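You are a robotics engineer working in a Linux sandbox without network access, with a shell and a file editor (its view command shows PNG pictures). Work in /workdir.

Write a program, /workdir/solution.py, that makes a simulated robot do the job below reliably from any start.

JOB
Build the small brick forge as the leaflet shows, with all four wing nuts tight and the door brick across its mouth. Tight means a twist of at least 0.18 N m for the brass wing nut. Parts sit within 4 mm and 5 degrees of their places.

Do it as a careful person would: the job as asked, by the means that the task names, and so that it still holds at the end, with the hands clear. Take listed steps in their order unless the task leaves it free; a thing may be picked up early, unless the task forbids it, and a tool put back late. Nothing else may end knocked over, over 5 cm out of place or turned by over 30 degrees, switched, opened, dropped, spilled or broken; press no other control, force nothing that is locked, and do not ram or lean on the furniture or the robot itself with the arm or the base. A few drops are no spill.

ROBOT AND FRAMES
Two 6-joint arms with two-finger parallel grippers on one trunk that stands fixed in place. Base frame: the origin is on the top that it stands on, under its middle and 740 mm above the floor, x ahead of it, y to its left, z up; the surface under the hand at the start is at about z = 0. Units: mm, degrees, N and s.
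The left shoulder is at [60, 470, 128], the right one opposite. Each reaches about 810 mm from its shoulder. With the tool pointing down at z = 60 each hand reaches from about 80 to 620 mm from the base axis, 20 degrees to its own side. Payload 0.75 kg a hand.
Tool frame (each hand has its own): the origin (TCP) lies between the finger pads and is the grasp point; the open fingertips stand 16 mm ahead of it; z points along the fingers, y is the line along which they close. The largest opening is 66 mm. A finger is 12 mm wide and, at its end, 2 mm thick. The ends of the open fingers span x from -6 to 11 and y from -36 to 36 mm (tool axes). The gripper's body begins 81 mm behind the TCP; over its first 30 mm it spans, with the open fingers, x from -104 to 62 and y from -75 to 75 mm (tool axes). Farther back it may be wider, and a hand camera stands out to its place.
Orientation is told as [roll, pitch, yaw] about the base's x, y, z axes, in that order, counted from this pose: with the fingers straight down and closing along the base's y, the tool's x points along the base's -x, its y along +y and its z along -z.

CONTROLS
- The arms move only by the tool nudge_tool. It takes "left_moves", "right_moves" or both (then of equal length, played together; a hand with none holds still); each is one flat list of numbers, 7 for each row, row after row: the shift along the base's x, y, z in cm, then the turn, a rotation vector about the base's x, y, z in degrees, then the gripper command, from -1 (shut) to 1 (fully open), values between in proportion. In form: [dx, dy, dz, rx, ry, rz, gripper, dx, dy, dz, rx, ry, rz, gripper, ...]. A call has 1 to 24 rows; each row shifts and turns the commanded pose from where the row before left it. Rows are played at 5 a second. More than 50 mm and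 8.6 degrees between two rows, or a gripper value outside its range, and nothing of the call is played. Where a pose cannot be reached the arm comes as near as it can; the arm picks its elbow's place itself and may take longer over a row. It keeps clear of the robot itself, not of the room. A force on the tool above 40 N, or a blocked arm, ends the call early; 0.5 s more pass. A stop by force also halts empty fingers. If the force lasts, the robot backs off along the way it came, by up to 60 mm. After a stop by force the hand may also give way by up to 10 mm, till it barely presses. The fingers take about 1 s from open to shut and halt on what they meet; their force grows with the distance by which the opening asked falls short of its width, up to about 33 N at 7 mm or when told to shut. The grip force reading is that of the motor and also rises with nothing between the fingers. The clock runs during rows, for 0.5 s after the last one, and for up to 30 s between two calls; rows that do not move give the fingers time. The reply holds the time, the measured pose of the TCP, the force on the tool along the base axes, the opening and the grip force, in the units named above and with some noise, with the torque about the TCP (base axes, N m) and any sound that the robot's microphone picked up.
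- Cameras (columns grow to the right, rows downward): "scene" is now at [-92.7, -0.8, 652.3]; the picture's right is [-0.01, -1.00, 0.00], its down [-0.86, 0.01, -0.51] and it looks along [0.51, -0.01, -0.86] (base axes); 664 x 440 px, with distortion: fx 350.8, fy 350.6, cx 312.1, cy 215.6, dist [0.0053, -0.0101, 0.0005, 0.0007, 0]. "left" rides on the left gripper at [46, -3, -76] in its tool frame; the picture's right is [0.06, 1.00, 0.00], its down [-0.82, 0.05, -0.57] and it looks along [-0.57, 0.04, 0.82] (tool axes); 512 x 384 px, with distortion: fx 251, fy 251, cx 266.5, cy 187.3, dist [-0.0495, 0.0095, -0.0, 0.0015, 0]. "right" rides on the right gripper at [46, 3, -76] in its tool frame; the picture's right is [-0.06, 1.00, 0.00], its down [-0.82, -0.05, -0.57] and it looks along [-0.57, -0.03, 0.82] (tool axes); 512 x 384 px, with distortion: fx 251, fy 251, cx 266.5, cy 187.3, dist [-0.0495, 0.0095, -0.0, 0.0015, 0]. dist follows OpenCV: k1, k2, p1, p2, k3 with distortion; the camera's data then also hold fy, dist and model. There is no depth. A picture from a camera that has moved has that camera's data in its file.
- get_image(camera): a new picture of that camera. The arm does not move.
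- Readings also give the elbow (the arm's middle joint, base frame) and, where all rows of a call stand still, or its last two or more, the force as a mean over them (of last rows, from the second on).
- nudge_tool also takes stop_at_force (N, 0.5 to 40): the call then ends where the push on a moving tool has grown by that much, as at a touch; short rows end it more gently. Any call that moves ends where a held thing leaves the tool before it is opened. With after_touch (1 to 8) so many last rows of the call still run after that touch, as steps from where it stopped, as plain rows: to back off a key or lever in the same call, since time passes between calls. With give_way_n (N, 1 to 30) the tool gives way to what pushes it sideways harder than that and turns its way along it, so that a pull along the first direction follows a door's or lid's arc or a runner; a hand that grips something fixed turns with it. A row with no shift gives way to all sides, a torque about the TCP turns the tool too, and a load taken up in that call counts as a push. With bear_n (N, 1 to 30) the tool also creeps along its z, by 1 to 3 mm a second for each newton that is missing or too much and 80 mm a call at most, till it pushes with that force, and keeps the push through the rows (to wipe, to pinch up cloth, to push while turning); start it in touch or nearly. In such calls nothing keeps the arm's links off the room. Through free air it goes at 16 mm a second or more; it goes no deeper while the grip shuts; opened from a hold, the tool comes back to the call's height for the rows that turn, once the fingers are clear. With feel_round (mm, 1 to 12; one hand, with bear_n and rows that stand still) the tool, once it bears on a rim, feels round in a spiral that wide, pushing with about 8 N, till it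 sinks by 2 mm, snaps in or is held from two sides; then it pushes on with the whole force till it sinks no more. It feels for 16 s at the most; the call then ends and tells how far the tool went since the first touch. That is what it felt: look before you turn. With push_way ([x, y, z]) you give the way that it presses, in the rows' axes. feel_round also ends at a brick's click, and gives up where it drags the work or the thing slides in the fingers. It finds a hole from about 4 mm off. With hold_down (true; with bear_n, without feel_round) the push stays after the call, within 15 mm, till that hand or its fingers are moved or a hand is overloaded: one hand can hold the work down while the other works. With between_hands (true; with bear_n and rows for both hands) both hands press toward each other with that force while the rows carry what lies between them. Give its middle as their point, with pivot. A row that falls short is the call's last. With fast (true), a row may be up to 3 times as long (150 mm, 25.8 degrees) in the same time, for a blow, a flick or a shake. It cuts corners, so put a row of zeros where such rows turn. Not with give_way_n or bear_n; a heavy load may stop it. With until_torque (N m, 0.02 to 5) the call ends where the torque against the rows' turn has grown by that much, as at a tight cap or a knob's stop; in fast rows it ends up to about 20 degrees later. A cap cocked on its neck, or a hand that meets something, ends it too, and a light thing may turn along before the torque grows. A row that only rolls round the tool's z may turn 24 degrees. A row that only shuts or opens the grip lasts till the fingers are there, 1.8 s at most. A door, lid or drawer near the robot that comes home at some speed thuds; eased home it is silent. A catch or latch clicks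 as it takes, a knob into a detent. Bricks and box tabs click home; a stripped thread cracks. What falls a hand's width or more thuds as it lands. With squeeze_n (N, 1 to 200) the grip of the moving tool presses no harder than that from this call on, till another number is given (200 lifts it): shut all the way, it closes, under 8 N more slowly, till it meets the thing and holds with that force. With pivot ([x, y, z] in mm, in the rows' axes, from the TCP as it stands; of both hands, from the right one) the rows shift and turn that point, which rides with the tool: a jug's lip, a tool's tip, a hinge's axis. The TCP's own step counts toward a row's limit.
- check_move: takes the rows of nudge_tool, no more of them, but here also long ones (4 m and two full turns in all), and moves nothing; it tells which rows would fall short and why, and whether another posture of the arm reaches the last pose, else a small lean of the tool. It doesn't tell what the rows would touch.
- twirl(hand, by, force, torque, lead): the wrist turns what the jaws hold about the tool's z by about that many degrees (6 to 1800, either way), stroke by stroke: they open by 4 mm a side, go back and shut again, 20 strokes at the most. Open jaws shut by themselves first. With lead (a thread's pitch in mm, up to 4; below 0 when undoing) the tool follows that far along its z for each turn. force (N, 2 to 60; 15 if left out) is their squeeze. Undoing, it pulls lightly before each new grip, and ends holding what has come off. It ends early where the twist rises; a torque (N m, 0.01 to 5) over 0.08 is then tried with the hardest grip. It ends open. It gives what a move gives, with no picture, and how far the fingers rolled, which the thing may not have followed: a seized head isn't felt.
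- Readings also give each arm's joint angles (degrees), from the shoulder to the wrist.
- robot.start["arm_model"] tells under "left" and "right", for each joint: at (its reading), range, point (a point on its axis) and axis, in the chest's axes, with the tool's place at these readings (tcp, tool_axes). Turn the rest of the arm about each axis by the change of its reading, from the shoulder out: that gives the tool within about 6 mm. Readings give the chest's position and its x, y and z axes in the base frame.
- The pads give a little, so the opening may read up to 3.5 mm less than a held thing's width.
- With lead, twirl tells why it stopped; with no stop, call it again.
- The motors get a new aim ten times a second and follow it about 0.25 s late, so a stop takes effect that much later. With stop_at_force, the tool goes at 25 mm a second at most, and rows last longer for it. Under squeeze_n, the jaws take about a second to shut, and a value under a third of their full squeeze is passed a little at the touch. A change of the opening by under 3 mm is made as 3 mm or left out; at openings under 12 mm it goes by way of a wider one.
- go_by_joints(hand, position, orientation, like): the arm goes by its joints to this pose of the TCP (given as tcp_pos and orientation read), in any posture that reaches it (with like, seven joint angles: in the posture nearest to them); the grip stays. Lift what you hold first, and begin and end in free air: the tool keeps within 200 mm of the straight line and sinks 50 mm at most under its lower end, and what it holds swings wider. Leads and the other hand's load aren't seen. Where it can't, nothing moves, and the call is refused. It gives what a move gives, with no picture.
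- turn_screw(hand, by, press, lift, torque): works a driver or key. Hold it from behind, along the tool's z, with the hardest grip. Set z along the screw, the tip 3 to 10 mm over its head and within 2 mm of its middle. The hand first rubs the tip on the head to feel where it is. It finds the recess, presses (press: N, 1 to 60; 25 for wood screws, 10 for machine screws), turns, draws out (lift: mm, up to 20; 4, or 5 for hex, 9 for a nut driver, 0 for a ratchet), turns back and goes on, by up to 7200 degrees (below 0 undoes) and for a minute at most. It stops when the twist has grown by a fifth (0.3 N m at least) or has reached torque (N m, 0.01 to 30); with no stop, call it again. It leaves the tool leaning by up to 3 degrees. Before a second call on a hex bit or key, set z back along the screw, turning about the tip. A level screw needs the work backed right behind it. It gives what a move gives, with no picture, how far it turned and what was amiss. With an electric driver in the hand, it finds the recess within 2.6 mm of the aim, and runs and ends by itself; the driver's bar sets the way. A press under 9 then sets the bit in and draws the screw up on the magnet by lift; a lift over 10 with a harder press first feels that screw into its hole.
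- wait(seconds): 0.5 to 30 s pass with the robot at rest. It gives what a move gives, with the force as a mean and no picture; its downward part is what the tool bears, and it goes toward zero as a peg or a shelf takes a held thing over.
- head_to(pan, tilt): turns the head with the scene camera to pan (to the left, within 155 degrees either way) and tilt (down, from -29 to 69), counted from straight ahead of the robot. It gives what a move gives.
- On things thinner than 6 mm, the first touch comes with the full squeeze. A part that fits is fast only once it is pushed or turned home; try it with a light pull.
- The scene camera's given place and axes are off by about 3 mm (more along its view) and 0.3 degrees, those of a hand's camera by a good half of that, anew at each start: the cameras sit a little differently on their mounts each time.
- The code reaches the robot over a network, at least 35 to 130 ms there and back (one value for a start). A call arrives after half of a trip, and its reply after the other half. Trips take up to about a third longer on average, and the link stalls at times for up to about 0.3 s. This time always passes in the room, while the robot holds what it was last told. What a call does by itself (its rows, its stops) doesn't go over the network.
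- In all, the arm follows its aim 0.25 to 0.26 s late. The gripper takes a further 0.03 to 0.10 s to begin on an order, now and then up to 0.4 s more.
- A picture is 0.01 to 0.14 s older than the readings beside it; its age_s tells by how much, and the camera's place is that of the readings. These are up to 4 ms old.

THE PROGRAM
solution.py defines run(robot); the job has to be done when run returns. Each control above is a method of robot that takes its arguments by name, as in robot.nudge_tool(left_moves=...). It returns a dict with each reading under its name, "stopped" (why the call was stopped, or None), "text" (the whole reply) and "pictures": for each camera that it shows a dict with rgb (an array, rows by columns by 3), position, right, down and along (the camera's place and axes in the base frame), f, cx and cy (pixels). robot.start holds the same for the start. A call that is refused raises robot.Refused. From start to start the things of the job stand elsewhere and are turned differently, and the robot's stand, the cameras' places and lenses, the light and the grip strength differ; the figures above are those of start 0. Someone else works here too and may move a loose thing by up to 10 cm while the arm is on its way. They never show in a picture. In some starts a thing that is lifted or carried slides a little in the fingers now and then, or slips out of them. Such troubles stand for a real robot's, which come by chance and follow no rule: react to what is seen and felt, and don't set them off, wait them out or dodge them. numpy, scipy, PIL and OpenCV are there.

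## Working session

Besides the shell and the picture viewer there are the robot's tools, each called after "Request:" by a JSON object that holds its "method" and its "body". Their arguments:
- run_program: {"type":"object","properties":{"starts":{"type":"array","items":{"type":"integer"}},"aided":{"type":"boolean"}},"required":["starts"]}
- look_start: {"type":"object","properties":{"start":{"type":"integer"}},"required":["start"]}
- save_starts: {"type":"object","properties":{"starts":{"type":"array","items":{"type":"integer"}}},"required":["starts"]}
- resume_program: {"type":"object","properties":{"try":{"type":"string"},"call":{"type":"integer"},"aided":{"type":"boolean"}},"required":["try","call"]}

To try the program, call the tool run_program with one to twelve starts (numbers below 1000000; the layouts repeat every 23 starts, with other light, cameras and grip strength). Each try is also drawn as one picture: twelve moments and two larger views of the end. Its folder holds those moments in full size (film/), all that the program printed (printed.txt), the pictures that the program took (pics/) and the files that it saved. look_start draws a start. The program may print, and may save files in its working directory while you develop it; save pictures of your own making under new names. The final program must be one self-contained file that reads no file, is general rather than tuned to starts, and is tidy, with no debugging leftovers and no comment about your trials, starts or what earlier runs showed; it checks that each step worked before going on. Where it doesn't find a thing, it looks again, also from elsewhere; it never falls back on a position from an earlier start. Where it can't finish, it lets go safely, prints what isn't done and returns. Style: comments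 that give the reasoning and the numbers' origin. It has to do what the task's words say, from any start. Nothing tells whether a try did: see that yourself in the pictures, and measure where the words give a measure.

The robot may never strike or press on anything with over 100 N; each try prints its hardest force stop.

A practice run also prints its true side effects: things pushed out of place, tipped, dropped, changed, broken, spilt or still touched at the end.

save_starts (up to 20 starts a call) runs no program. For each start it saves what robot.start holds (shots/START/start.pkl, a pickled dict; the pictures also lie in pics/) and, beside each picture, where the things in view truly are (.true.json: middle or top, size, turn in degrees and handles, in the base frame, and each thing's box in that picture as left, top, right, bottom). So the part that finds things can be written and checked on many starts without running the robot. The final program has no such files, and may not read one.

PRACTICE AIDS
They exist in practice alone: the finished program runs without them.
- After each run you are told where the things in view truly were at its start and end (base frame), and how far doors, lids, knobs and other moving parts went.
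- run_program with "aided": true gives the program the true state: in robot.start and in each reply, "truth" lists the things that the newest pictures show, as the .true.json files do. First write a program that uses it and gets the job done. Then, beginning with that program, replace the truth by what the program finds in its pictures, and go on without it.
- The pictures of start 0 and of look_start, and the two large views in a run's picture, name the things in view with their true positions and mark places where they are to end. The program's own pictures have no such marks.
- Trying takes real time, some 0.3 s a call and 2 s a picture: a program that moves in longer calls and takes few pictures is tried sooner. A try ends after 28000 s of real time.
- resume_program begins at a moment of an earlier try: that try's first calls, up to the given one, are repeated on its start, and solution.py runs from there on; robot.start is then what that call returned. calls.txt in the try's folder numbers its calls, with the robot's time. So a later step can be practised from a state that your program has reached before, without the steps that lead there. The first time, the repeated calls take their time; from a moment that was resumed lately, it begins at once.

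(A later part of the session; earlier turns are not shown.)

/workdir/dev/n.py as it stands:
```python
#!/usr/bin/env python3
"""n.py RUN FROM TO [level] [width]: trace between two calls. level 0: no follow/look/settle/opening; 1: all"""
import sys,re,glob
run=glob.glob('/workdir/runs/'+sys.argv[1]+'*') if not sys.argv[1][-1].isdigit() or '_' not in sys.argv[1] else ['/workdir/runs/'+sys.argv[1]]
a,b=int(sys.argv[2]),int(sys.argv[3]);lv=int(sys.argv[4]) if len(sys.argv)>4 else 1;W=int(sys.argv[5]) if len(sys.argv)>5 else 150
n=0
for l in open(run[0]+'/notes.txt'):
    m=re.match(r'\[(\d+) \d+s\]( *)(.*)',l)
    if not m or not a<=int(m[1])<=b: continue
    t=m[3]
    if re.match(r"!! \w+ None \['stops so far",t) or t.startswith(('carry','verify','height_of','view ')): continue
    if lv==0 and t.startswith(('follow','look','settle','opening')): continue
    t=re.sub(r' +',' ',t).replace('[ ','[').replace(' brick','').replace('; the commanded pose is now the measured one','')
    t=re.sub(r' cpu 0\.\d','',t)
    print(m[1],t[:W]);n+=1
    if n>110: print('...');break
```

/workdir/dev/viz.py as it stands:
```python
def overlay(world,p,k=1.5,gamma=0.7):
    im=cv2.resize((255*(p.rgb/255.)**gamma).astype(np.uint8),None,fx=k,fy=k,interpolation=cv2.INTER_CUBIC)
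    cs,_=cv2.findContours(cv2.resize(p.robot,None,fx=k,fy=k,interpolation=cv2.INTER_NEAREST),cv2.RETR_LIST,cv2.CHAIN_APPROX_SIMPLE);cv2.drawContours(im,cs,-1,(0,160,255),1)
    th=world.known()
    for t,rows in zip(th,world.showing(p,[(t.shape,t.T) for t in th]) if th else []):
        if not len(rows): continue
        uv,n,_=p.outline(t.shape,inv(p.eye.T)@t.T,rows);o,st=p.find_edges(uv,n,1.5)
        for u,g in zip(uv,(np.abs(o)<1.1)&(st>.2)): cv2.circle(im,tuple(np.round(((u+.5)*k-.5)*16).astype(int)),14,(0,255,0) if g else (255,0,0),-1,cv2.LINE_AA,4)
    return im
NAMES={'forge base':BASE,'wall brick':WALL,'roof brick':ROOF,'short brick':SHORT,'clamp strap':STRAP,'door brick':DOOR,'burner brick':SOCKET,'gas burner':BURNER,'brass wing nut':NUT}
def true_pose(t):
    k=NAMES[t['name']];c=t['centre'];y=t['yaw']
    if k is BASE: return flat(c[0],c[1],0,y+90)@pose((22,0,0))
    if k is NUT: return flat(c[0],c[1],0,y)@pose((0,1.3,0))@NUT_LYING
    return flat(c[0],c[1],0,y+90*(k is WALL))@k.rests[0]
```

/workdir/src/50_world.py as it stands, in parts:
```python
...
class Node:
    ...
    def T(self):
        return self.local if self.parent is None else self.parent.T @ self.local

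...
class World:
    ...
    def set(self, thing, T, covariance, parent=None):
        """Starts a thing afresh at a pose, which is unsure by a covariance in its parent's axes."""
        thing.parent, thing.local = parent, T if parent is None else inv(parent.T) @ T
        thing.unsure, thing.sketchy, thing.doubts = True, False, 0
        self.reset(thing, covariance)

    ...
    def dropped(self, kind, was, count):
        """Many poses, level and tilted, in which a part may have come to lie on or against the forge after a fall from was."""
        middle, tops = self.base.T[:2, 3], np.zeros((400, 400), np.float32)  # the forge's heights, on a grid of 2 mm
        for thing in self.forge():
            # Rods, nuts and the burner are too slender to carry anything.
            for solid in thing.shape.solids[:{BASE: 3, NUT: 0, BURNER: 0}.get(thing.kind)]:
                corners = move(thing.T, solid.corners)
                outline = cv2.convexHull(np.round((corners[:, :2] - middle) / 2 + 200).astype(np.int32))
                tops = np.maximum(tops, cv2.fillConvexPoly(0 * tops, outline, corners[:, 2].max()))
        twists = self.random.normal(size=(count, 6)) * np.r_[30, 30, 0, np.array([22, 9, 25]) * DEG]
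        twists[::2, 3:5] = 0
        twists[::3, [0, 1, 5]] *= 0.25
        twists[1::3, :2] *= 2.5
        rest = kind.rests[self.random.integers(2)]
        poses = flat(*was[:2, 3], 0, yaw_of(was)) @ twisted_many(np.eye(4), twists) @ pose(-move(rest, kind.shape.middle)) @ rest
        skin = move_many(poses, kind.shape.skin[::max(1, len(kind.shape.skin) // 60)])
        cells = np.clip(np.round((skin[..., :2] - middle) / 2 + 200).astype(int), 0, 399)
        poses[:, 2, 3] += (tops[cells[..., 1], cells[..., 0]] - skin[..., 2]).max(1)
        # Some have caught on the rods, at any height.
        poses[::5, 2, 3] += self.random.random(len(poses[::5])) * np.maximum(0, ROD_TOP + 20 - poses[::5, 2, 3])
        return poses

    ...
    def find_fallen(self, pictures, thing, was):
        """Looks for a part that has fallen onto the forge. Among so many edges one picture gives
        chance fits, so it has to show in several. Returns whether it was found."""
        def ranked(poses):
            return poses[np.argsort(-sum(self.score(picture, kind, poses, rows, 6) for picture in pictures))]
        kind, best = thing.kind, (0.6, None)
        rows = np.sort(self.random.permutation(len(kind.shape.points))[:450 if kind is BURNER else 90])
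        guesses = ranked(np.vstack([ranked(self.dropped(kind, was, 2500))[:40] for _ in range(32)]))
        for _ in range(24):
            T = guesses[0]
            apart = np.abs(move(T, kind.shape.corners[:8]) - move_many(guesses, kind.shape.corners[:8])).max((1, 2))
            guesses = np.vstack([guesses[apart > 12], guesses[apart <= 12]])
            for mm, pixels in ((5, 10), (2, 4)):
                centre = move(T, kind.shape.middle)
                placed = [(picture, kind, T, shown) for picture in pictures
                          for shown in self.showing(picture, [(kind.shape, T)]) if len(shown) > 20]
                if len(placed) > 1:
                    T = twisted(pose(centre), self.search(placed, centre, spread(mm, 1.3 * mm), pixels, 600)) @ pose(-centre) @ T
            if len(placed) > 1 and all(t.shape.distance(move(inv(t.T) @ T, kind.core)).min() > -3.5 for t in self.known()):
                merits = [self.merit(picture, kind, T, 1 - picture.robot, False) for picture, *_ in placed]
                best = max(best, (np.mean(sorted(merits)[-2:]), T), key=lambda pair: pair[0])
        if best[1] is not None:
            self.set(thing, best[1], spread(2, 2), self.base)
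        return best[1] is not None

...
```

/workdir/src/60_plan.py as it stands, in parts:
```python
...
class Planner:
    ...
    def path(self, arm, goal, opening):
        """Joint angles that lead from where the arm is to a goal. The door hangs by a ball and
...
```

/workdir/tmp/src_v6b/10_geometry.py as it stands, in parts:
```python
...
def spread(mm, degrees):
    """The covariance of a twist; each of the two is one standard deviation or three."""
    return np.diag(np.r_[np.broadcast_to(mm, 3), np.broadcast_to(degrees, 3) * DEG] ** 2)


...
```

```bash
cd /workdir; python3 - <<'E'
import sys
sys.path.insert(0,'dev'); from ed import sub
sub('50_world.py','''        twists[::2, 3:5] = 0
        twists[::3, [0, 1, 5]] *= 0.25
        twists[1::3, :2] *= 2.5
''','''        twists[::3, 3:5] = 0
        twists[::4, [0, 1, 5]] *= 0.25  # some have dropped straight down, and others have bounced away
        twists[1::2, [0, 1, 5]] *= 2.5
''')
sub('50_world.py','for _ in range(32)]))','for _ in range(24 * len(pictures))]))')
sub('50_world.py','kind, best = thing.kind, (0.6, None)','kind, best = thing.kind, (0.68, None)')
sub('50_world.py','''            self.set(thing, best[1], spread(2, 2), self.base)
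''','''            T = max((best[1] @ same for same in kind.same), key=lambda T: T[2, 1] + T[2, 2])  # the way up that its grips expect
            self.set(thing, T, spread(2, 2), self.base)
''')
E
cd dev; (python3 t_ff.py 141c 157a 157c > ../tmp/o0 2>&1 & python3 t_ff.py 143 157b 139 > ../tmp/o1 2>&1; wait); cat ../tmp/o0 ../tmp/o1; python3 -c "
import cv2,numpy as np
cv2.imwrite('/workdir/tmp/a.png',np.vstack([cv2.imread(f'/workdir/tmp/ff_{k}.png') for k in ('157a','157b')]))"
```

```text
141c True (array([348.,  10., 149.]), -88, 33, [0.92, 0.87, 0.81]) [0.89, 0.89, 0.9, 0.9, 0.9, 0.91, 0.91, 0.92] [([349.0, 10.0, 148.0], 93.0, 34), ([349.0, 10.0, 148.0], 93.0, 34)] 35
157a False False [0.2, 0.28, 0.38, 0.6, 0.65, 0.65, 0.69, 0.72] [([245.0, -185.0, 78.0], -75.0, 15), ([245.0, -185.0, 78.0], -75.0, 15)] 34
157c False False [0.28, 0.3, 0.32, 0.32, 0.33, 0.33, 0.39, 0.43] [([245.0, -185.0, 78.0], -75.0, 15), ([245.0, -185.0, 78.0], -75.0, 15)] 32
143 True (array([268.,  39., 143.]), 91, 32, [0.88, 0.81]) [0.81, 0.81, 0.82, 0.83, 0.85, 0.87, 0.88, 0.9] [([354.0, 28.0, 137.0], 91.0, 0), ([264.0, 35.0, 143.0], 91.0, 35)] 16
157b False False [0.39, 0.39, 0.4, 0.41, 0.42, 0.43, 0.62, 0.81] [([245.0, -185.0, 78.0], -75.0, 15), ([245.0, -185.0, 78.0], -75.0, 15)] 33
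139 True (array([238., -98.,  78.]), 88, 23, [0.88, 0.9]) [0.9, 0.9, 0.9, 0.9, 0.9, 0.91, 0.92, 0.92] [([238.0, -92.0, 78.0], 90.0, 22), ([238.0, -92.0, 78.0], 90.0, 22)] 18
```

View /workdir/tmp/a.png

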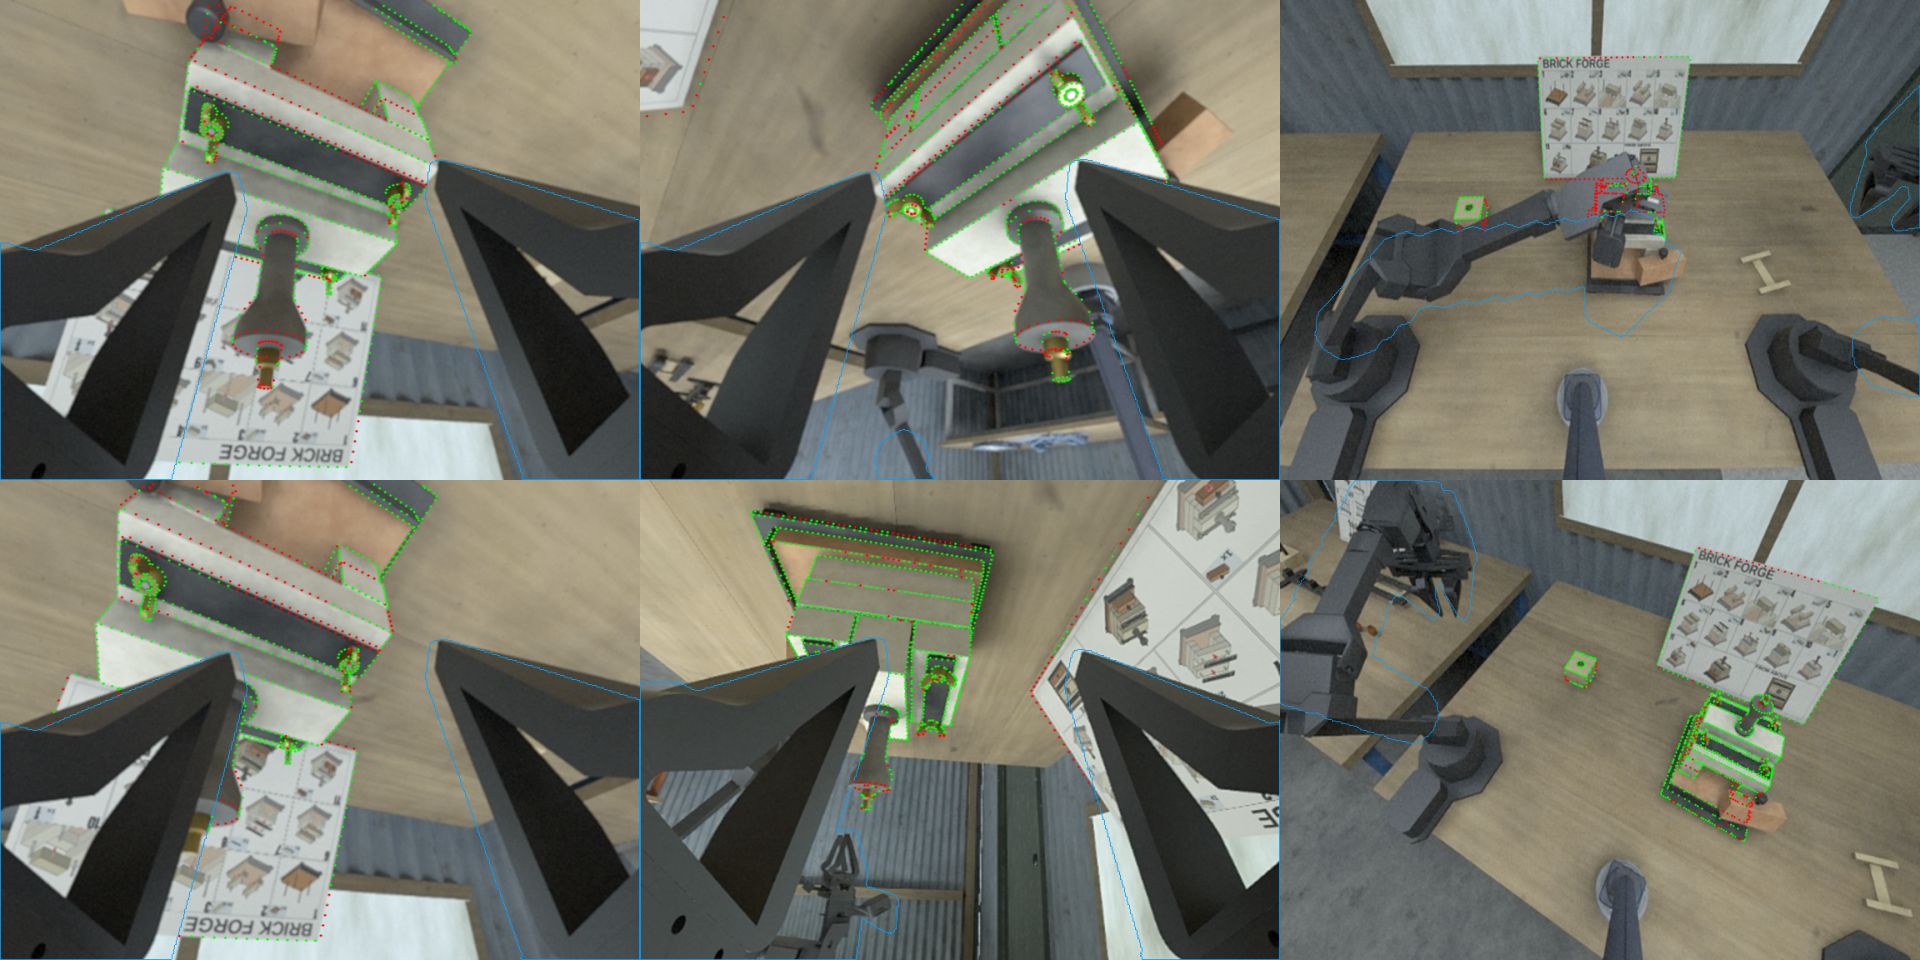

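```bash
cd /workdir; cat dev/tb.py; python3 dev/tb.py 035_start151 | head -20; python3 dev/n.py 035_start151 68 84 9 170;  python3 dev/n.py 035_start144 35 44 9 170
```

```text
#!/usr/bin/env python3
"""tb.py RUN... : calls at which the base truly moved"""
import sys,pickle,glob
for run in sys.argv[1:]:
    f=open(run+'/pics.pkl','rb');last=None;out=[];pc=0
    while True:
        try: c,cam,_,tr,_=pickle.load(f)
        except EOFError: break
        for t in tr or []:
            if t['name']=='forge base':
                v=(*t['centre'][:2],t['yaw'])
                if last and max(abs(a-b) for a,b in zip(v,last))>1.01: out.append((pc,c,tuple(a-b for a,b in zip(v,last))))
                if not last or max(abs(a-b) for a,b in zip(v,last))>1.01: last=v
                pc=c
    print(run,out)
68 settle [0.2 0.4 -1.6 -0.1 -0.2 -0.1] -> [0.15 0.53 -0.53 0.06 0.02 -0.21] 1 calls
69 opening (0,) 35.3 32.8
70 follow 3 14 lag [0.8 -2.1 1.5] at [243.6 127.1 52.4] q3 109 F [0.2, -0.4, -7.3] w 35.3
71 look left corr [-0. -0. -0.] 0.0 base:0.39 door b:0.62 wall b:0.20 wall b*:1.00(1.1,0.2)
71 place Goal(<[316.7 36.8 54. ] y1 t0> True) Stop(left <[330.8 37. 62. ] y1 t180> o45 d13)
73 follow 8 30 lag [-2.3 0.4 2.8] at [332.9 36.9 186.7] q3 53 F [9.3, -15.6, 2.9] w 35.3
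74 look left corr [0.2 -0.5 0.1] 0.1 short :0.45 base:0.57 wall b:0.39 roof b:0.08 wall b*:0.97
74 FORGE MOVED [5.3 0. ] [0.96]
74 refind . roof@[228.6 -228.2 16. ]/100
74 thread_in left . 109.96567487458272
75 follow 1 10 lag [-0. 0.2 0.9] at [335.8 37.6 174.4] q3 57 F [9.3, -15.2, 2.7] w 35.3
76 look left corr [-0.2 0. 0.1] 0.0 short :0.43 base:0.90 wall b:0.35 wall b:0.75 roof b:0.46(3.3,4.0) wall b*:0.96
76 settle [-0. 0.2 1. -0.2 0. 0. ] -> [-0.03 0.17 0.96 -0.23 0.05 0. ] 0 calls
77 follow 1 6 contact lag [0.6 -0.7 0.5] at [335.3 37.6 164. ] q3 57 F [-4.5, 9.5, -4.2] w 35.3
78 follow 8 9 contact lag [1.7 -0.5 -0.9] at [334. 38.1 75.3] q3 72 F [0.9, -1.9, 2.4] w 35.3
79 follow 1 9.0 contact lag [-0.3 -0. -0.3] at [334.1 38.5 71.8] q3 73 F [3.2, -5.0, 1.3] w 35.3
80 opening (np.float64(45.0),) 45.3 0.0
81 follow 4 14 lag [1.4 -0.4 -2.5] at [331.4 39.7 119.4] q3 68 F [1.0, -0.3, -5.8] w 45.3
81 check_place left wall@[321.9 37. 54. ]/1 <[0. 59. 54.] y0 t0>
82 look left corr [0. 0.1 -0.2] 0.1 base:0.91 wall b:0.57 short :0.40 wall b:0.22 roof b:0.17 wall b:0.99(0.6,0.0)
83 CHECKPOINT step 1 call 83
83 step 1
84 look scene base:0.81 roof b:0.94 wall b:0.83 wall b:0.95 roof b:0.63(0.2,0.8) wall b:1.00 burner:0.81 strap:0.78 strap:0.78 short :0.93 wall b:0.73 door b:0.94
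84 route [3.4022554793234017,Stop(left <[89.3 138.7 24. ] y2 t180> o56 d0),Goal(<[100.9 109.9 16. ] y106 t0> False),Stop(left <[97.1 123.4 24. ] y106 t180> o45 d0)] cpu 3.6
84 grasp wall@[75.3 138.2 16. ]/2 Stop(left <[89.3 138.7 24. ] y2 t180> o56 d0)
35 look left corr [-0.3 0. 0.3] 0.0 wall b:0.95 wall b:0.60 base:0.67 wall b*:1.00(0.5,0.4)
35 place Goal(<[290.9 10.6 53.9] y2 t0> True) Stop(left <[304.8 11.2 62. ] y2 t180> o45 d13)
36 follow 6 30 lag [0.9 -1.3 -3.5] at [305.3 12.6 193.4] q3 45 F [-5.0, 8.4, -4.1] w 35.2
37 look left corr [-0.7 0.3 -0.1] 0.1 wall b:0.93 base:0.51 door b:0.83 roof b:0.60 roof b:0.75 wall b*:1.00
37 FORGE MOVED [2. 0.2] [0.86]
37 thread_in left . 110.03284789942839
38 follow 2 10 lag [-0.3 1.3 1.8] at [306.7 8.3 174.2] q3 48 F [2.6, -3.2, 3.4] w 35.2
39 look left corr [0.3 -0.2 -0.2] 0.0 wall b:0.69 base:0.52 door b:0.69 wall b*:0.99
39 FORGE MOVED [3.3 0.2] [0.95]Traceback (most recent call last):
  File "/workdir/dev/tb.py", line 5, in <module>
    f=open(run+'/pics.pkl','rb');last=None;out=[];pc=0
FileNotFoundError: [Errno 2] No such file or directory: '035_start151/pics.pkl'
```

```bash
cd /workdir; ls; ls src dev; wc -l src/*; cat dev/FAULTS; tail -60 dev/harness.py
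```

```text
dev
pics
runs
shots
solution.py
src
start0
tmp
dev:
CAP
FAULTS
ba.py
ba2.py
ba3.py
ba4.py
ba5.py
base.py
cal.py
cal2.py
cal3.py
cal4.py
cal5.py
ck.py
col.py
doorpath.py
e1.py
e2.py
ed.py
fin.py
fin2.py
fin3.py
harness.py
hold.py
kin.py
lf.py
lf2.py
lf3.py
loadpath.py
mk.sh
mv.py
n.py
ns.py
ov.py
rel.py
replay.py
slips.py
t_b2.py
t_b3.py
t_body.py
t_burner.py
t_d2.py
t_dbg.py
t_detect.py
t_door.py
t_ff.py
t_holder.py
t_ik.py
t_ik2.py
t_inhand.py
t_lean.py
t_level.py
t_n1.py
t_n2.py
t_n3.py
t_plan.py
t_probe.py
t_probe2.py
t_probe3.py
t_probe4.py
t_probe5.py
t_sag.py
t_sc.py
t_why.py
tb.py
tools.py
tr.py
viz.py
x1.py
x2.py
x3.py
x4.py
x5.py
xlib.py

src:
00_head.py
10_geometry.py
20_parts.py
30_picture.py
40_arm.py
50_world.py
60_plan.py
70_job.py
75_hands.py
80_steps.py
    12 src/00_head.py
   213 src/10_geometry.py
    85 src/20_parts.py
   130 src/30_picture.py
   318 src/40_arm.py
   473 src/50_world.py
   452 src/60_plan.py
   203 src/70_job.py
   306 src/75_hands.py
   213 src/80_steps.py
  2405 total
{139:{16:(0,0,0)},141:{14:(3,4,0)},142:{15:(6,4,0)},143:{9:(10,10,0)},144:{7:(8,5,0)},146:{5:(-15,10,0)},149:{4:(10,-8,0)}}
        number, blob, t, pos = pickle.load(open(f, 'rb'))
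        d = abs(t - s['time_s']) + np.abs(np.array(pos) - (s['left_tcp_pos'] + s['right_tcp_pos'])).max()
        if best is None or d < best[0]: best = d, number, blob, f
    first = pickle.load(open('/workdir/shots/0/start.pkl', 'rb')); robot.start = dict(s, pictures=first['pictures'])
    job = Job(robot); restore(job, best[2]); say('resumed', best[0], best[3])
    for a in job.world.arms:
        a.read(s)
        if hasattr(a, 'bias'): a.forget_aim(); del a.bias
    return job, best[1]
real_run = globals().get('run')
def run(robot):
    robot = Spy(robot); t0 = time.process_time()
    try:
        if robot.start['time_s'] > 1:
            job, number = resume(robot); Dev.job = job
            if EXPERIMENT: exec(open(EXPERIMENT).read(), globals()); experiment(job)
            else:
                for n in range(number, len(STEPS)): job.step(n)
                if hasattr(job, 'finish'): job.finish()
        elif EXPERIMENT:
            Dev.job = job = Job(robot); exec(open(EXPERIMENT).read(), globals()); experiment(job)
        elif real_run:
            init = Job.__init__
            def hook(s, *a): init(s, *a); Dev.job = s
            Job.__init__ = hook; real_run(robot)
        else:
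            Dev.job = job = Job(robot); job.build()
    except SystemExit: pass
    except BaseException:
        say(traceback.format_exc()); print(traceback.format_exc()[-700:])
    w = Dev.job.world
    say('END', [(brief(t), t.built_in) for t in w.known()]); print('calls', Dev.calls, 'time', Dev.t, 'cpu', round(time.process_time() - t0), 'done', len(Dev.job.done), 'troubles', open('notes.txt').read().count('TROUBLE'), 'MB', __import__('resource').getrusage(0).ru_maxrss // 1024)
# fault injection: dev/FAULTS holds a dict {start number: {step: 'drop' | 'base'}}
Dev.step = None
Dev.faults = eval(open('/workdir/dev/FAULTS').read()).get(int(os.getcwd().split('start')[-1]), {})
@wrap(Job, 'step')
def _(f, job, number):
    Dev.step = number; return f(job, number)
@wrap(Job, 'travel')
def _(f, job, arm, T, *a):
    fault = Dev.faults.get(Dev.step)
    if arm.load and fault == 'drop':
        del Dev.faults[Dev.step]; rng = np.random.default_rng(Dev.calls)
        path = job.plan.path(arm, arm.reach(T), arm.width); far = norm(arm.tool_at(path[0])[:3, 3] - arm.T[:3, 3])
        arm.follow([arm.q + (path[0] - arm.q) * min(1, rng.uniform(0, 70) / max(far, 1))], 30)
        was = arm.opening; say('INJECT drop', brief(arm.load)); arm.set_opening(arm.width + 10); arm.set_opening(was)
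        raise Trouble('injected drop')
    if arm.load and isinstance(fault, tuple) and job.attempt and norm(T[:2, 3] - job.world.base.T[:2, 3]) < 130:
        del Dev.faults[Dev.step]; f(job, arm, pose(fault) @ T, *a)
        was = arm.opening; say('INJECT late drop', brief(arm.load)); arm.set_opening(arm.width + 10); arm.set_opening(was)
        raise Trouble('injected drop')
    if arm.load and fault == 'base':
        del Dev.faults[Dev.step]; b = job.world.base; say('INJECT base')
        M = pose((45, -40, 0)) @ about(b.T, 9); b.local = M @ b.local; T = M @ T
    return f(job, arm, T, *a)
@wrap(World, 'find_fallen')
def _(f, w, p, thing, was):
    t0 = time.process_time(); os.makedirs('/workdir/tmp/ff', exist_ok=True)
    pickle.dump((snapshot(Dev.job), Dev.last['pictures'], Dev.last.get('truth'), w.nodes.index(thing), was, p.robot, p.colours), open(f'/workdir/tmp/ff/{os.path.basename(os.getcwd())}_{Dev.calls}.pkl', 'wb'))
    r = f(w, p, thing, was); say('FALLEN', r, brief(thing), tilt_of(thing.T) if r else '', [(t['centre'], t['yaw'], t.get('tilt')) for t in Dev.last.get('truth', []) if t['name'].endswith(thing.kind.name) and norm(np.array(t['centre'][:2]) - w.base.T[:2, 3]) < 250], f'cpu {time.process_time() - t0:.1f}'); shot(w, p, 'f'); return r
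```

```bash
cd /workdir; cat dev/mk.sh; cat dev/harness.py | head -230
```

```text
#!/bin/bash
# mk.sh [LAST] [experiment]  -> development build;  mk.sh final -> clean build
cd /workdir
python3 - "$@" <<'P'
import glob,sys
src='\n\n'.join(open(f).read().rstrip('\n')+'\n' for f in sorted(glob.glob('src/*.py')))
if sys.argv[1:2]!=['final']:
    src+=f"\nLAST={sys.argv[1] if len(sys.argv)>1 else 99}\nEXPERIMENT={('/workdir/dev/'+sys.argv[2] if len(sys.argv)>2 else None)!r}\n"+open('dev/harness.py').read()
open('solution.py','w').write(src);compile(src,'s','exec')
P

# ======================= development harness =======================
import pickle, os, time, traceback, glob
CAP = int(open('/workdir/dev/CAP').read())
np.set_printoptions(precision=2, suppress=True, linewidth=200)
exec(open('/workdir/dev/viz.py').read())
class Dev:
    own = 0; calls = 0; t = 0; depth = 0; job = None; frozen = None
def say(*a):
    with open('notes.txt', 'a') as f: print(f'[{Dev.calls} {Dev.t:.0f}s]' + '  ' * Dev.depth, *a, file=f)
class Spy:
    def __init__(s, robot): s.robot = robot; s.start = robot.start; s.Refused = robot.Refused
    def __getattr__(s, name):
        def f(**k):
            Dev.own += 1
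            if Dev.own > CAP: raise SystemExit
            r = getattr(s.robot, name)(**k); Dev.calls += 1; Dev.t = r.get('time_s', Dev.t); Dev.last = r
            extra = [l for l in r['text'].split('\n') if not l.startswith(('left_', 'right_', 'chest', 'head pan', 'time_s', 'taken')) and 'allow a turn' not in l and l.strip()]
            if extra or r['stopped']: say('  !!', name, r['stopped'], str(extra)[:400], [(r[k + '_contact_force'], r[k + '_joint angles'][3]) for k in ('left', 'right')] if 'limit' in str(r['stopped']) else '')
            if name == 'get_image':
                with open('pics.pkl', 'ab') as g: pickle.dump((Dev.calls, k['camera'], {a: b for a, b in r['pictures'][k['camera']].items() if a != 'rgb'}, r.get('truth'), snapshot(Dev.job) if os.path.exists('/workdir/dev/SNAP') else None), g)
            return r
        return f
def brief(a):
    if isinstance(a, Arm): return a.side
    if isinstance(a, Node): return f'{a.kind.name}@{a.T[:3,3].round(1)}/{yaw_of(a.T):.0f}' if a.local is not None else a.kind.name
    if isinstance(a, Kind): return a.name
    if isinstance(a, Stop): return f'Stop({a.arm.side} {brief(a.tool)} o{a.opening:.0f} d{a.drop})'
    if isinstance(a, Goal): return f'Goal({brief(a.T)} {a.final})'
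    if isinstance(a, np.ndarray) and a.shape == (4, 4): return f'<{a[:3,3].round(1)} y{yaw_of(a):.0f} t{tilt_of(a):.0f}>'
    if isinstance(a, Picture) or callable(a): return '.'
    if isinstance(a, (list, tuple)): return '[' + ','.join(brief(x) for x in a[:6]) + ']'
    return str(a)[:70]
def trace(cls, name):
    f = getattr(cls, name)
    def g(self, *a, **k):
        say(name, *[brief(x) for x in a]); Dev.depth += 1
        try: return f(self, *a, **k)
        except Trouble as e:
            if not hasattr(e, 'told'): e.told = 1; say('TROUBLE', e)
            raise
        finally: Dev.depth -= 1
    setattr(cls, name, g)
for c in Job.__mro__[:-1]:
  for n, f in list(vars(c).items()):
    if callable(f) and n not in ('__init__', 'look', 'missing', 'make_way', 'park', 'check_load', 'rise', 'build', 'travel', 'loose', 'seen', 'review', 'check_forge', 'fork_angles', 'view_by_either', 'advance', 'glance', 'lift_clear', 'blends_in', 'free_up', 'rescue', 'to_come'): trace(c, n)
for n in ('advance', 'check_load', 'check_forge', 'travel'):
    def quiet(f):
        def g(self, *a, **k):
            try: return f(self, *a, **k)
            except Trouble as e:
                if not hasattr(e, 'told'): e.told = 1; say('TROUBLE', e)
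                raise
        return g
    setattr(Job, n, quiet(getattr(Job, n)))
def wrap(cls, name):
    def deco(h):
        f = getattr(cls, name); setattr(cls, name, lambda self, *a, **k: h(f, self, *a, **k))
    return deco
def shot(w, p, tag=''):
    os.makedirs('ov', exist_ok=True); cv2.imwrite(f'ov/{Dev.calls:04d}{tag}.jpg', overlay(w, p)[:, :, ::-1], [1, 88])
@wrap(World, 'look')
def _(f, w, cam):
    before = {t: t.local.copy() for t in w.known()}; arm = w.eyes[cam].parent; t0 = time.process_time()
    T0 = arm.T; p = f(w, cam)
    txt = ' '.join(f'{t.kind.name[:6]}{"*" if t.parent in w.arms else ""}:{s:.2f}' + (f'({gap(before[t], t.local)[0]:.1f},{gap(before[t], t.local)[1]:.1f})' if max(gap(before[t], t.local)) > 0.5 else '') for t, s in p.supports.items())
    say('look', cam, f'corr {twist_between(T0, arm.T)[:3].round(1)} {gap(T0, arm.T)[1]:.1f}' if cam != 'scene' else '', txt, f'cpu {time.process_time() - t0:.1f}')
    shot(w, p); return p
@wrap(World, 'detect')
def _(f, w, p, kinds, *a, **k):
    t0 = time.process_time(); r = f(w, p, kinds, *a, **k)
    if r: say('found', [(brief(t), round(float(t.merit), 2)) for t in r], f'cpu {time.process_time() - t0:.1f}'); shot(w, p, 'd')
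    return r
@wrap(Arm, 'settle')
def _(f, arm, goal, slack, point=(0, 0, 0), **k):
    c = Dev.calls; m0 = arm.miss(goal, point); r = f(arm, goal, slack, point, **k)
    say('settle', (m0 / [1, 1, 1, DEG, DEG, DEG]).round(1), '->', (arm.miss(goal, point) / [1, 1, 1, DEG, DEG, DEG]).round(2), Dev.calls - c, 'calls'); return r
@wrap(Arm, 'follow')
def _(f, arm, path, pace=40, free=True):
    q0 = arm.q.copy(); f(arm, path, pace, free)
    with open('moves.pkl', 'ab') as g: pickle.dump(dict(call=Dev.calls, side=arm.side, q0=q0, path=path, aim=arm.aim, q=arm.q, free=free, pace=pace, load=arm.load and arm.load.kind.name, com=arm.load and arm.load.local[:3, 3], F=arm.reply[arm.side + '_contact_force']), g)
    if pace != 40: say('follow', len(path), pace, '' if free else 'contact', 'lag', twist_between(arm.T, arm.tool_at(path[-1]))[:3].round(1), 'at', arm.T[:3, 3].round(1), 'q3', round(arm.q[2]), 'F', arm.reply[arm.side + '_contact_force'], 'w', arm.width)
@wrap(Arm, 'set_opening')
def _(f, arm, *a, **k):
    f(arm, *a, **k); say('opening', a, arm.width, arm.reply[arm.side + '_grasp_force'])
@wrap(Arm, 'roll')
def _(f, arm, *a, **k):
    q0 = arm.q[5]; b = inv(Dev.job.world.base.T); t0 = move(b @ arm.T, TIPS); w0 = arm.width; r = f(arm, *a, **k)
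    say('roll', round(q0), '->', round(arm.q[5], 1), 'STOP' if r else '', 'tips', t0.round(1), move(b @ arm.T, TIPS).round(1), 'lean', round(180 - tilt_of(arm.T), 1), 'q3', round(arm.q[2]), 'tw', round(arm.twist, 2), 'w', w0, arm.width); return r
@wrap(Hands, 'height_of')
def _(f, job, arm, nut):
    r = f(job, arm, nut); say('height', round(r, 2), brief(nut), [(t['centre'], t['yaw']) for t in Dev.last.get('truth', []) if 'nut' in t['name'] and t['centre'][2] > 100 or 'base' in t['name']]); return r
@wrap(World, 'follow_forge')
def _(f, w, p, c):
    was = w.base.local; f(w, p, c)
    if w.base.local is not was: say('FORGE MOVED', np.round(gap(was, w.base.local), 1), [round(p.supports[t], 2) for t in w.forge() if t in p.supports])
@wrap(Planner, 'route')
def _(f, pl, *a):
    t0 = time.process_time(); r = f(pl, *a); say('route', brief(r), f'cpu {time.process_time() - t0:.1f}'); return r
@wrap(Job, 'step')
def _(f, job, number):
    checkpoint(job, number)
    if number >= LAST: raise SystemExit
    return f(job, number)
def snapshot(job):
    w = job.world; ix = lambda n: None if n is None else w.nodes.index(n)
    nodes = [{k: (('#', ix(v)) if isinstance(v, (Node, Arm)) else list(v) if k == 'grip' and v else v) for k, v in vars(n).items() if k not in ('robot', 'kind', 'shape', 'reply')} for n in w.nodes]
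    return pickle.dumps(dict(nodes=nodes, P=w.P, rack=w.rack, last_view=w.last_view, parts={k: ix(v) for k, v in job.parts.items()}, finished=job.done, calls=Dev.calls))
def restore(job, blob):
    d = pickle.loads(blob); w = job.world
    for n, s in zip(w.nodes, d['nodes']):
        for k, v in s.items(): setattr(n, k, w.nodes[v[1]] if isinstance(v, tuple) and len(v) == 2 and v[0] == '#' else Grip(*v) if k == 'grip' and v else v)
    w.P, w.rack, w.last_view = d['P'], d['rack'], d['last_view']
    job.parts = {k: w.nodes[v] for k, v in d.get('parts', d.get('done')).items()}; job.done = d.get('finished', set(job.parts)); Dev.calls = d['calls']
def checkpoint(job, number):
    r = job.robot.wait(seconds=0.5)
    os.makedirs('/workdir/tmp/ck', exist_ok=True)
    key = '_'.join(str(v) for v in [r['time_s']] + [round(x) for x in r['left_tcp_pos'] + r['right_tcp_pos']])
    pickle.dump((number, snapshot(job), r['time_s'], r['left_tcp_pos'] + r['right_tcp_pos']), open(f'/workdir/tmp/ck/{os.path.basename(os.getcwd())}_{Dev.calls}.pkl', 'wb'))
    say('CHECKPOINT step', number, 'call', Dev.calls)
def resume(robot):
    s = robot.start; best = None
    for f in glob.glob('/workdir/tmp/ck/*.pkl'):
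        number, blob, t, pos = pickle.load(open(f, 'rb'))
        d = abs(t - s['time_s']) + np.abs(np.array(pos) - (s['left_tcp_pos'] + s['right_tcp_pos'])).max()
        if best is None or d < best[0]: best = d, number, blob, f
    first = pickle.load(open('/workdir/shots/0/start.pkl', 'rb')); robot.start = dict(s, pictures=first['pictures'])
    job = Job(robot); restore(job, best[2]); say('resumed', best[0], best[3])
    for a in job.world.arms:
        a.read(s)
        if hasattr(a, 'bias'): a.forget_aim(); del a.bias
    return job, best[1]
real_run = globals().get('run')
def run(robot):
    robot = Spy(robot); t0 = time.process_time()
    try:
        if robot.start['time_s'] > 1:
            job, number = resume(robot); Dev.job = job
            if EXPERIMENT: exec(open(EXPERIMENT).read(), globals()); experiment(job)
            else:
                for n in range(number, len(STEPS)): job.step(n)
                if hasattr(job, 'finish'): job.finish()
        elif EXPERIMENT:
            Dev.job = job = Job(robot); exec(open(EXPERIMENT).read(), globals()); experiment(job)
        elif real_run:
            init = Job.__init__
            def hook(s, *a): init(s, *a); Dev.job = s
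            Job.__init__ = hook; real_run(robot)
        else:
            Dev.job = job = Job(robot); job.build()
    except SystemExit: pass
    except BaseException:
        say(traceback.format_exc()); print(traceback.format_exc()[-700:])
    w = Dev.job.world
    say('END', [(brief(t), t.built_in) for t in w.known()]); print('calls', Dev.calls, 'time', Dev.t, 'cpu', round(time.process_time() - t0), 'done', len(Dev.job.done), 'troubles', open('notes.txt').read().count('TROUBLE'), 'MB', __import__('resource').getrusage(0).ru_maxrss // 1024)
# fault injection: dev/FAULTS holds a dict {start number: {step: 'drop' | 'base'}}
Dev.step = None
Dev.faults = eval(open('/workdir/dev/FAULTS').read()).get(int(os.getcwd().split('start')[-1]), {})
@wrap(Job, 'step')
def _(f, job, number):
    Dev.step = number; return f(job, number)
@wrap(Job, 'travel')
def _(f, job, arm, T, *a):
    fault = Dev.faults.get(Dev.step)
    if arm.load and fault == 'drop':
        del Dev.faults[Dev.step]; rng = np.random.default_rng(Dev.calls)
        path = job.plan.path(arm, arm.reach(T), arm.width); far = norm(arm.tool_at(path[0])[:3, 3] - arm.T[:3, 3])
        arm.follow([arm.q + (path[0] - arm.q) * min(1, rng.uniform(0, 70) / max(far, 1))], 30)
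        was = arm.opening; say('INJECT drop', brief(arm.load)); arm.set_opening(arm.width + 10); arm.set_opening(was)
        raise Trouble('injected drop')
    if arm.load and isinstance(fault, tuple) and job.attempt and norm(T[:2, 3] - job.world.base.T[:2, 3]) < 130:
        del Dev.faults[Dev.step]; f(job, arm, pose(fault) @ T, *a)
        was = arm.opening; say('INJECT late drop', brief(arm.load)); arm.set_opening(arm.width + 10); arm.set_opening(was)
        raise Trouble('injected drop')
    if arm.load and fault == 'base':
        del Dev.faults[Dev.step]; b = job.world.base; say('INJECT base')
        M = pose((45, -40, 0)) @ about(b.T, 9); b.local = M @ b.local; T = M @ T
    return f(job, arm, T, *a)
@wrap(World, 'find_fallen')
def _(f, w, p, thing, was):
    t0 = time.process_time(); os.makedirs('/workdir/tmp/ff', exist_ok=True)
    pickle.dump((snapshot(Dev.job), Dev.last['pictures'], Dev.last.get('truth'), w.nodes.index(thing), was, p.robot, p.colours), open(f'/workdir/tmp/ff/{os.path.basename(os.getcwd())}_{Dev.calls}.pkl', 'wb'))
    r = f(w, p, thing, was); say('FALLEN', r, brief(thing), tilt_of(thing.T) if r else '', [(t['centre'], t['yaw'], t.get('tilt')) for t in Dev.last.get('truth', []) if t['name'].endswith(thing.kind.name) and norm(np.array(t['centre'][:2]) - w.base.T[:2, 3]) < 250], f'cpu {time.process_time() - t0:.1f}'); shot(w, p, 'f'); return r
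```

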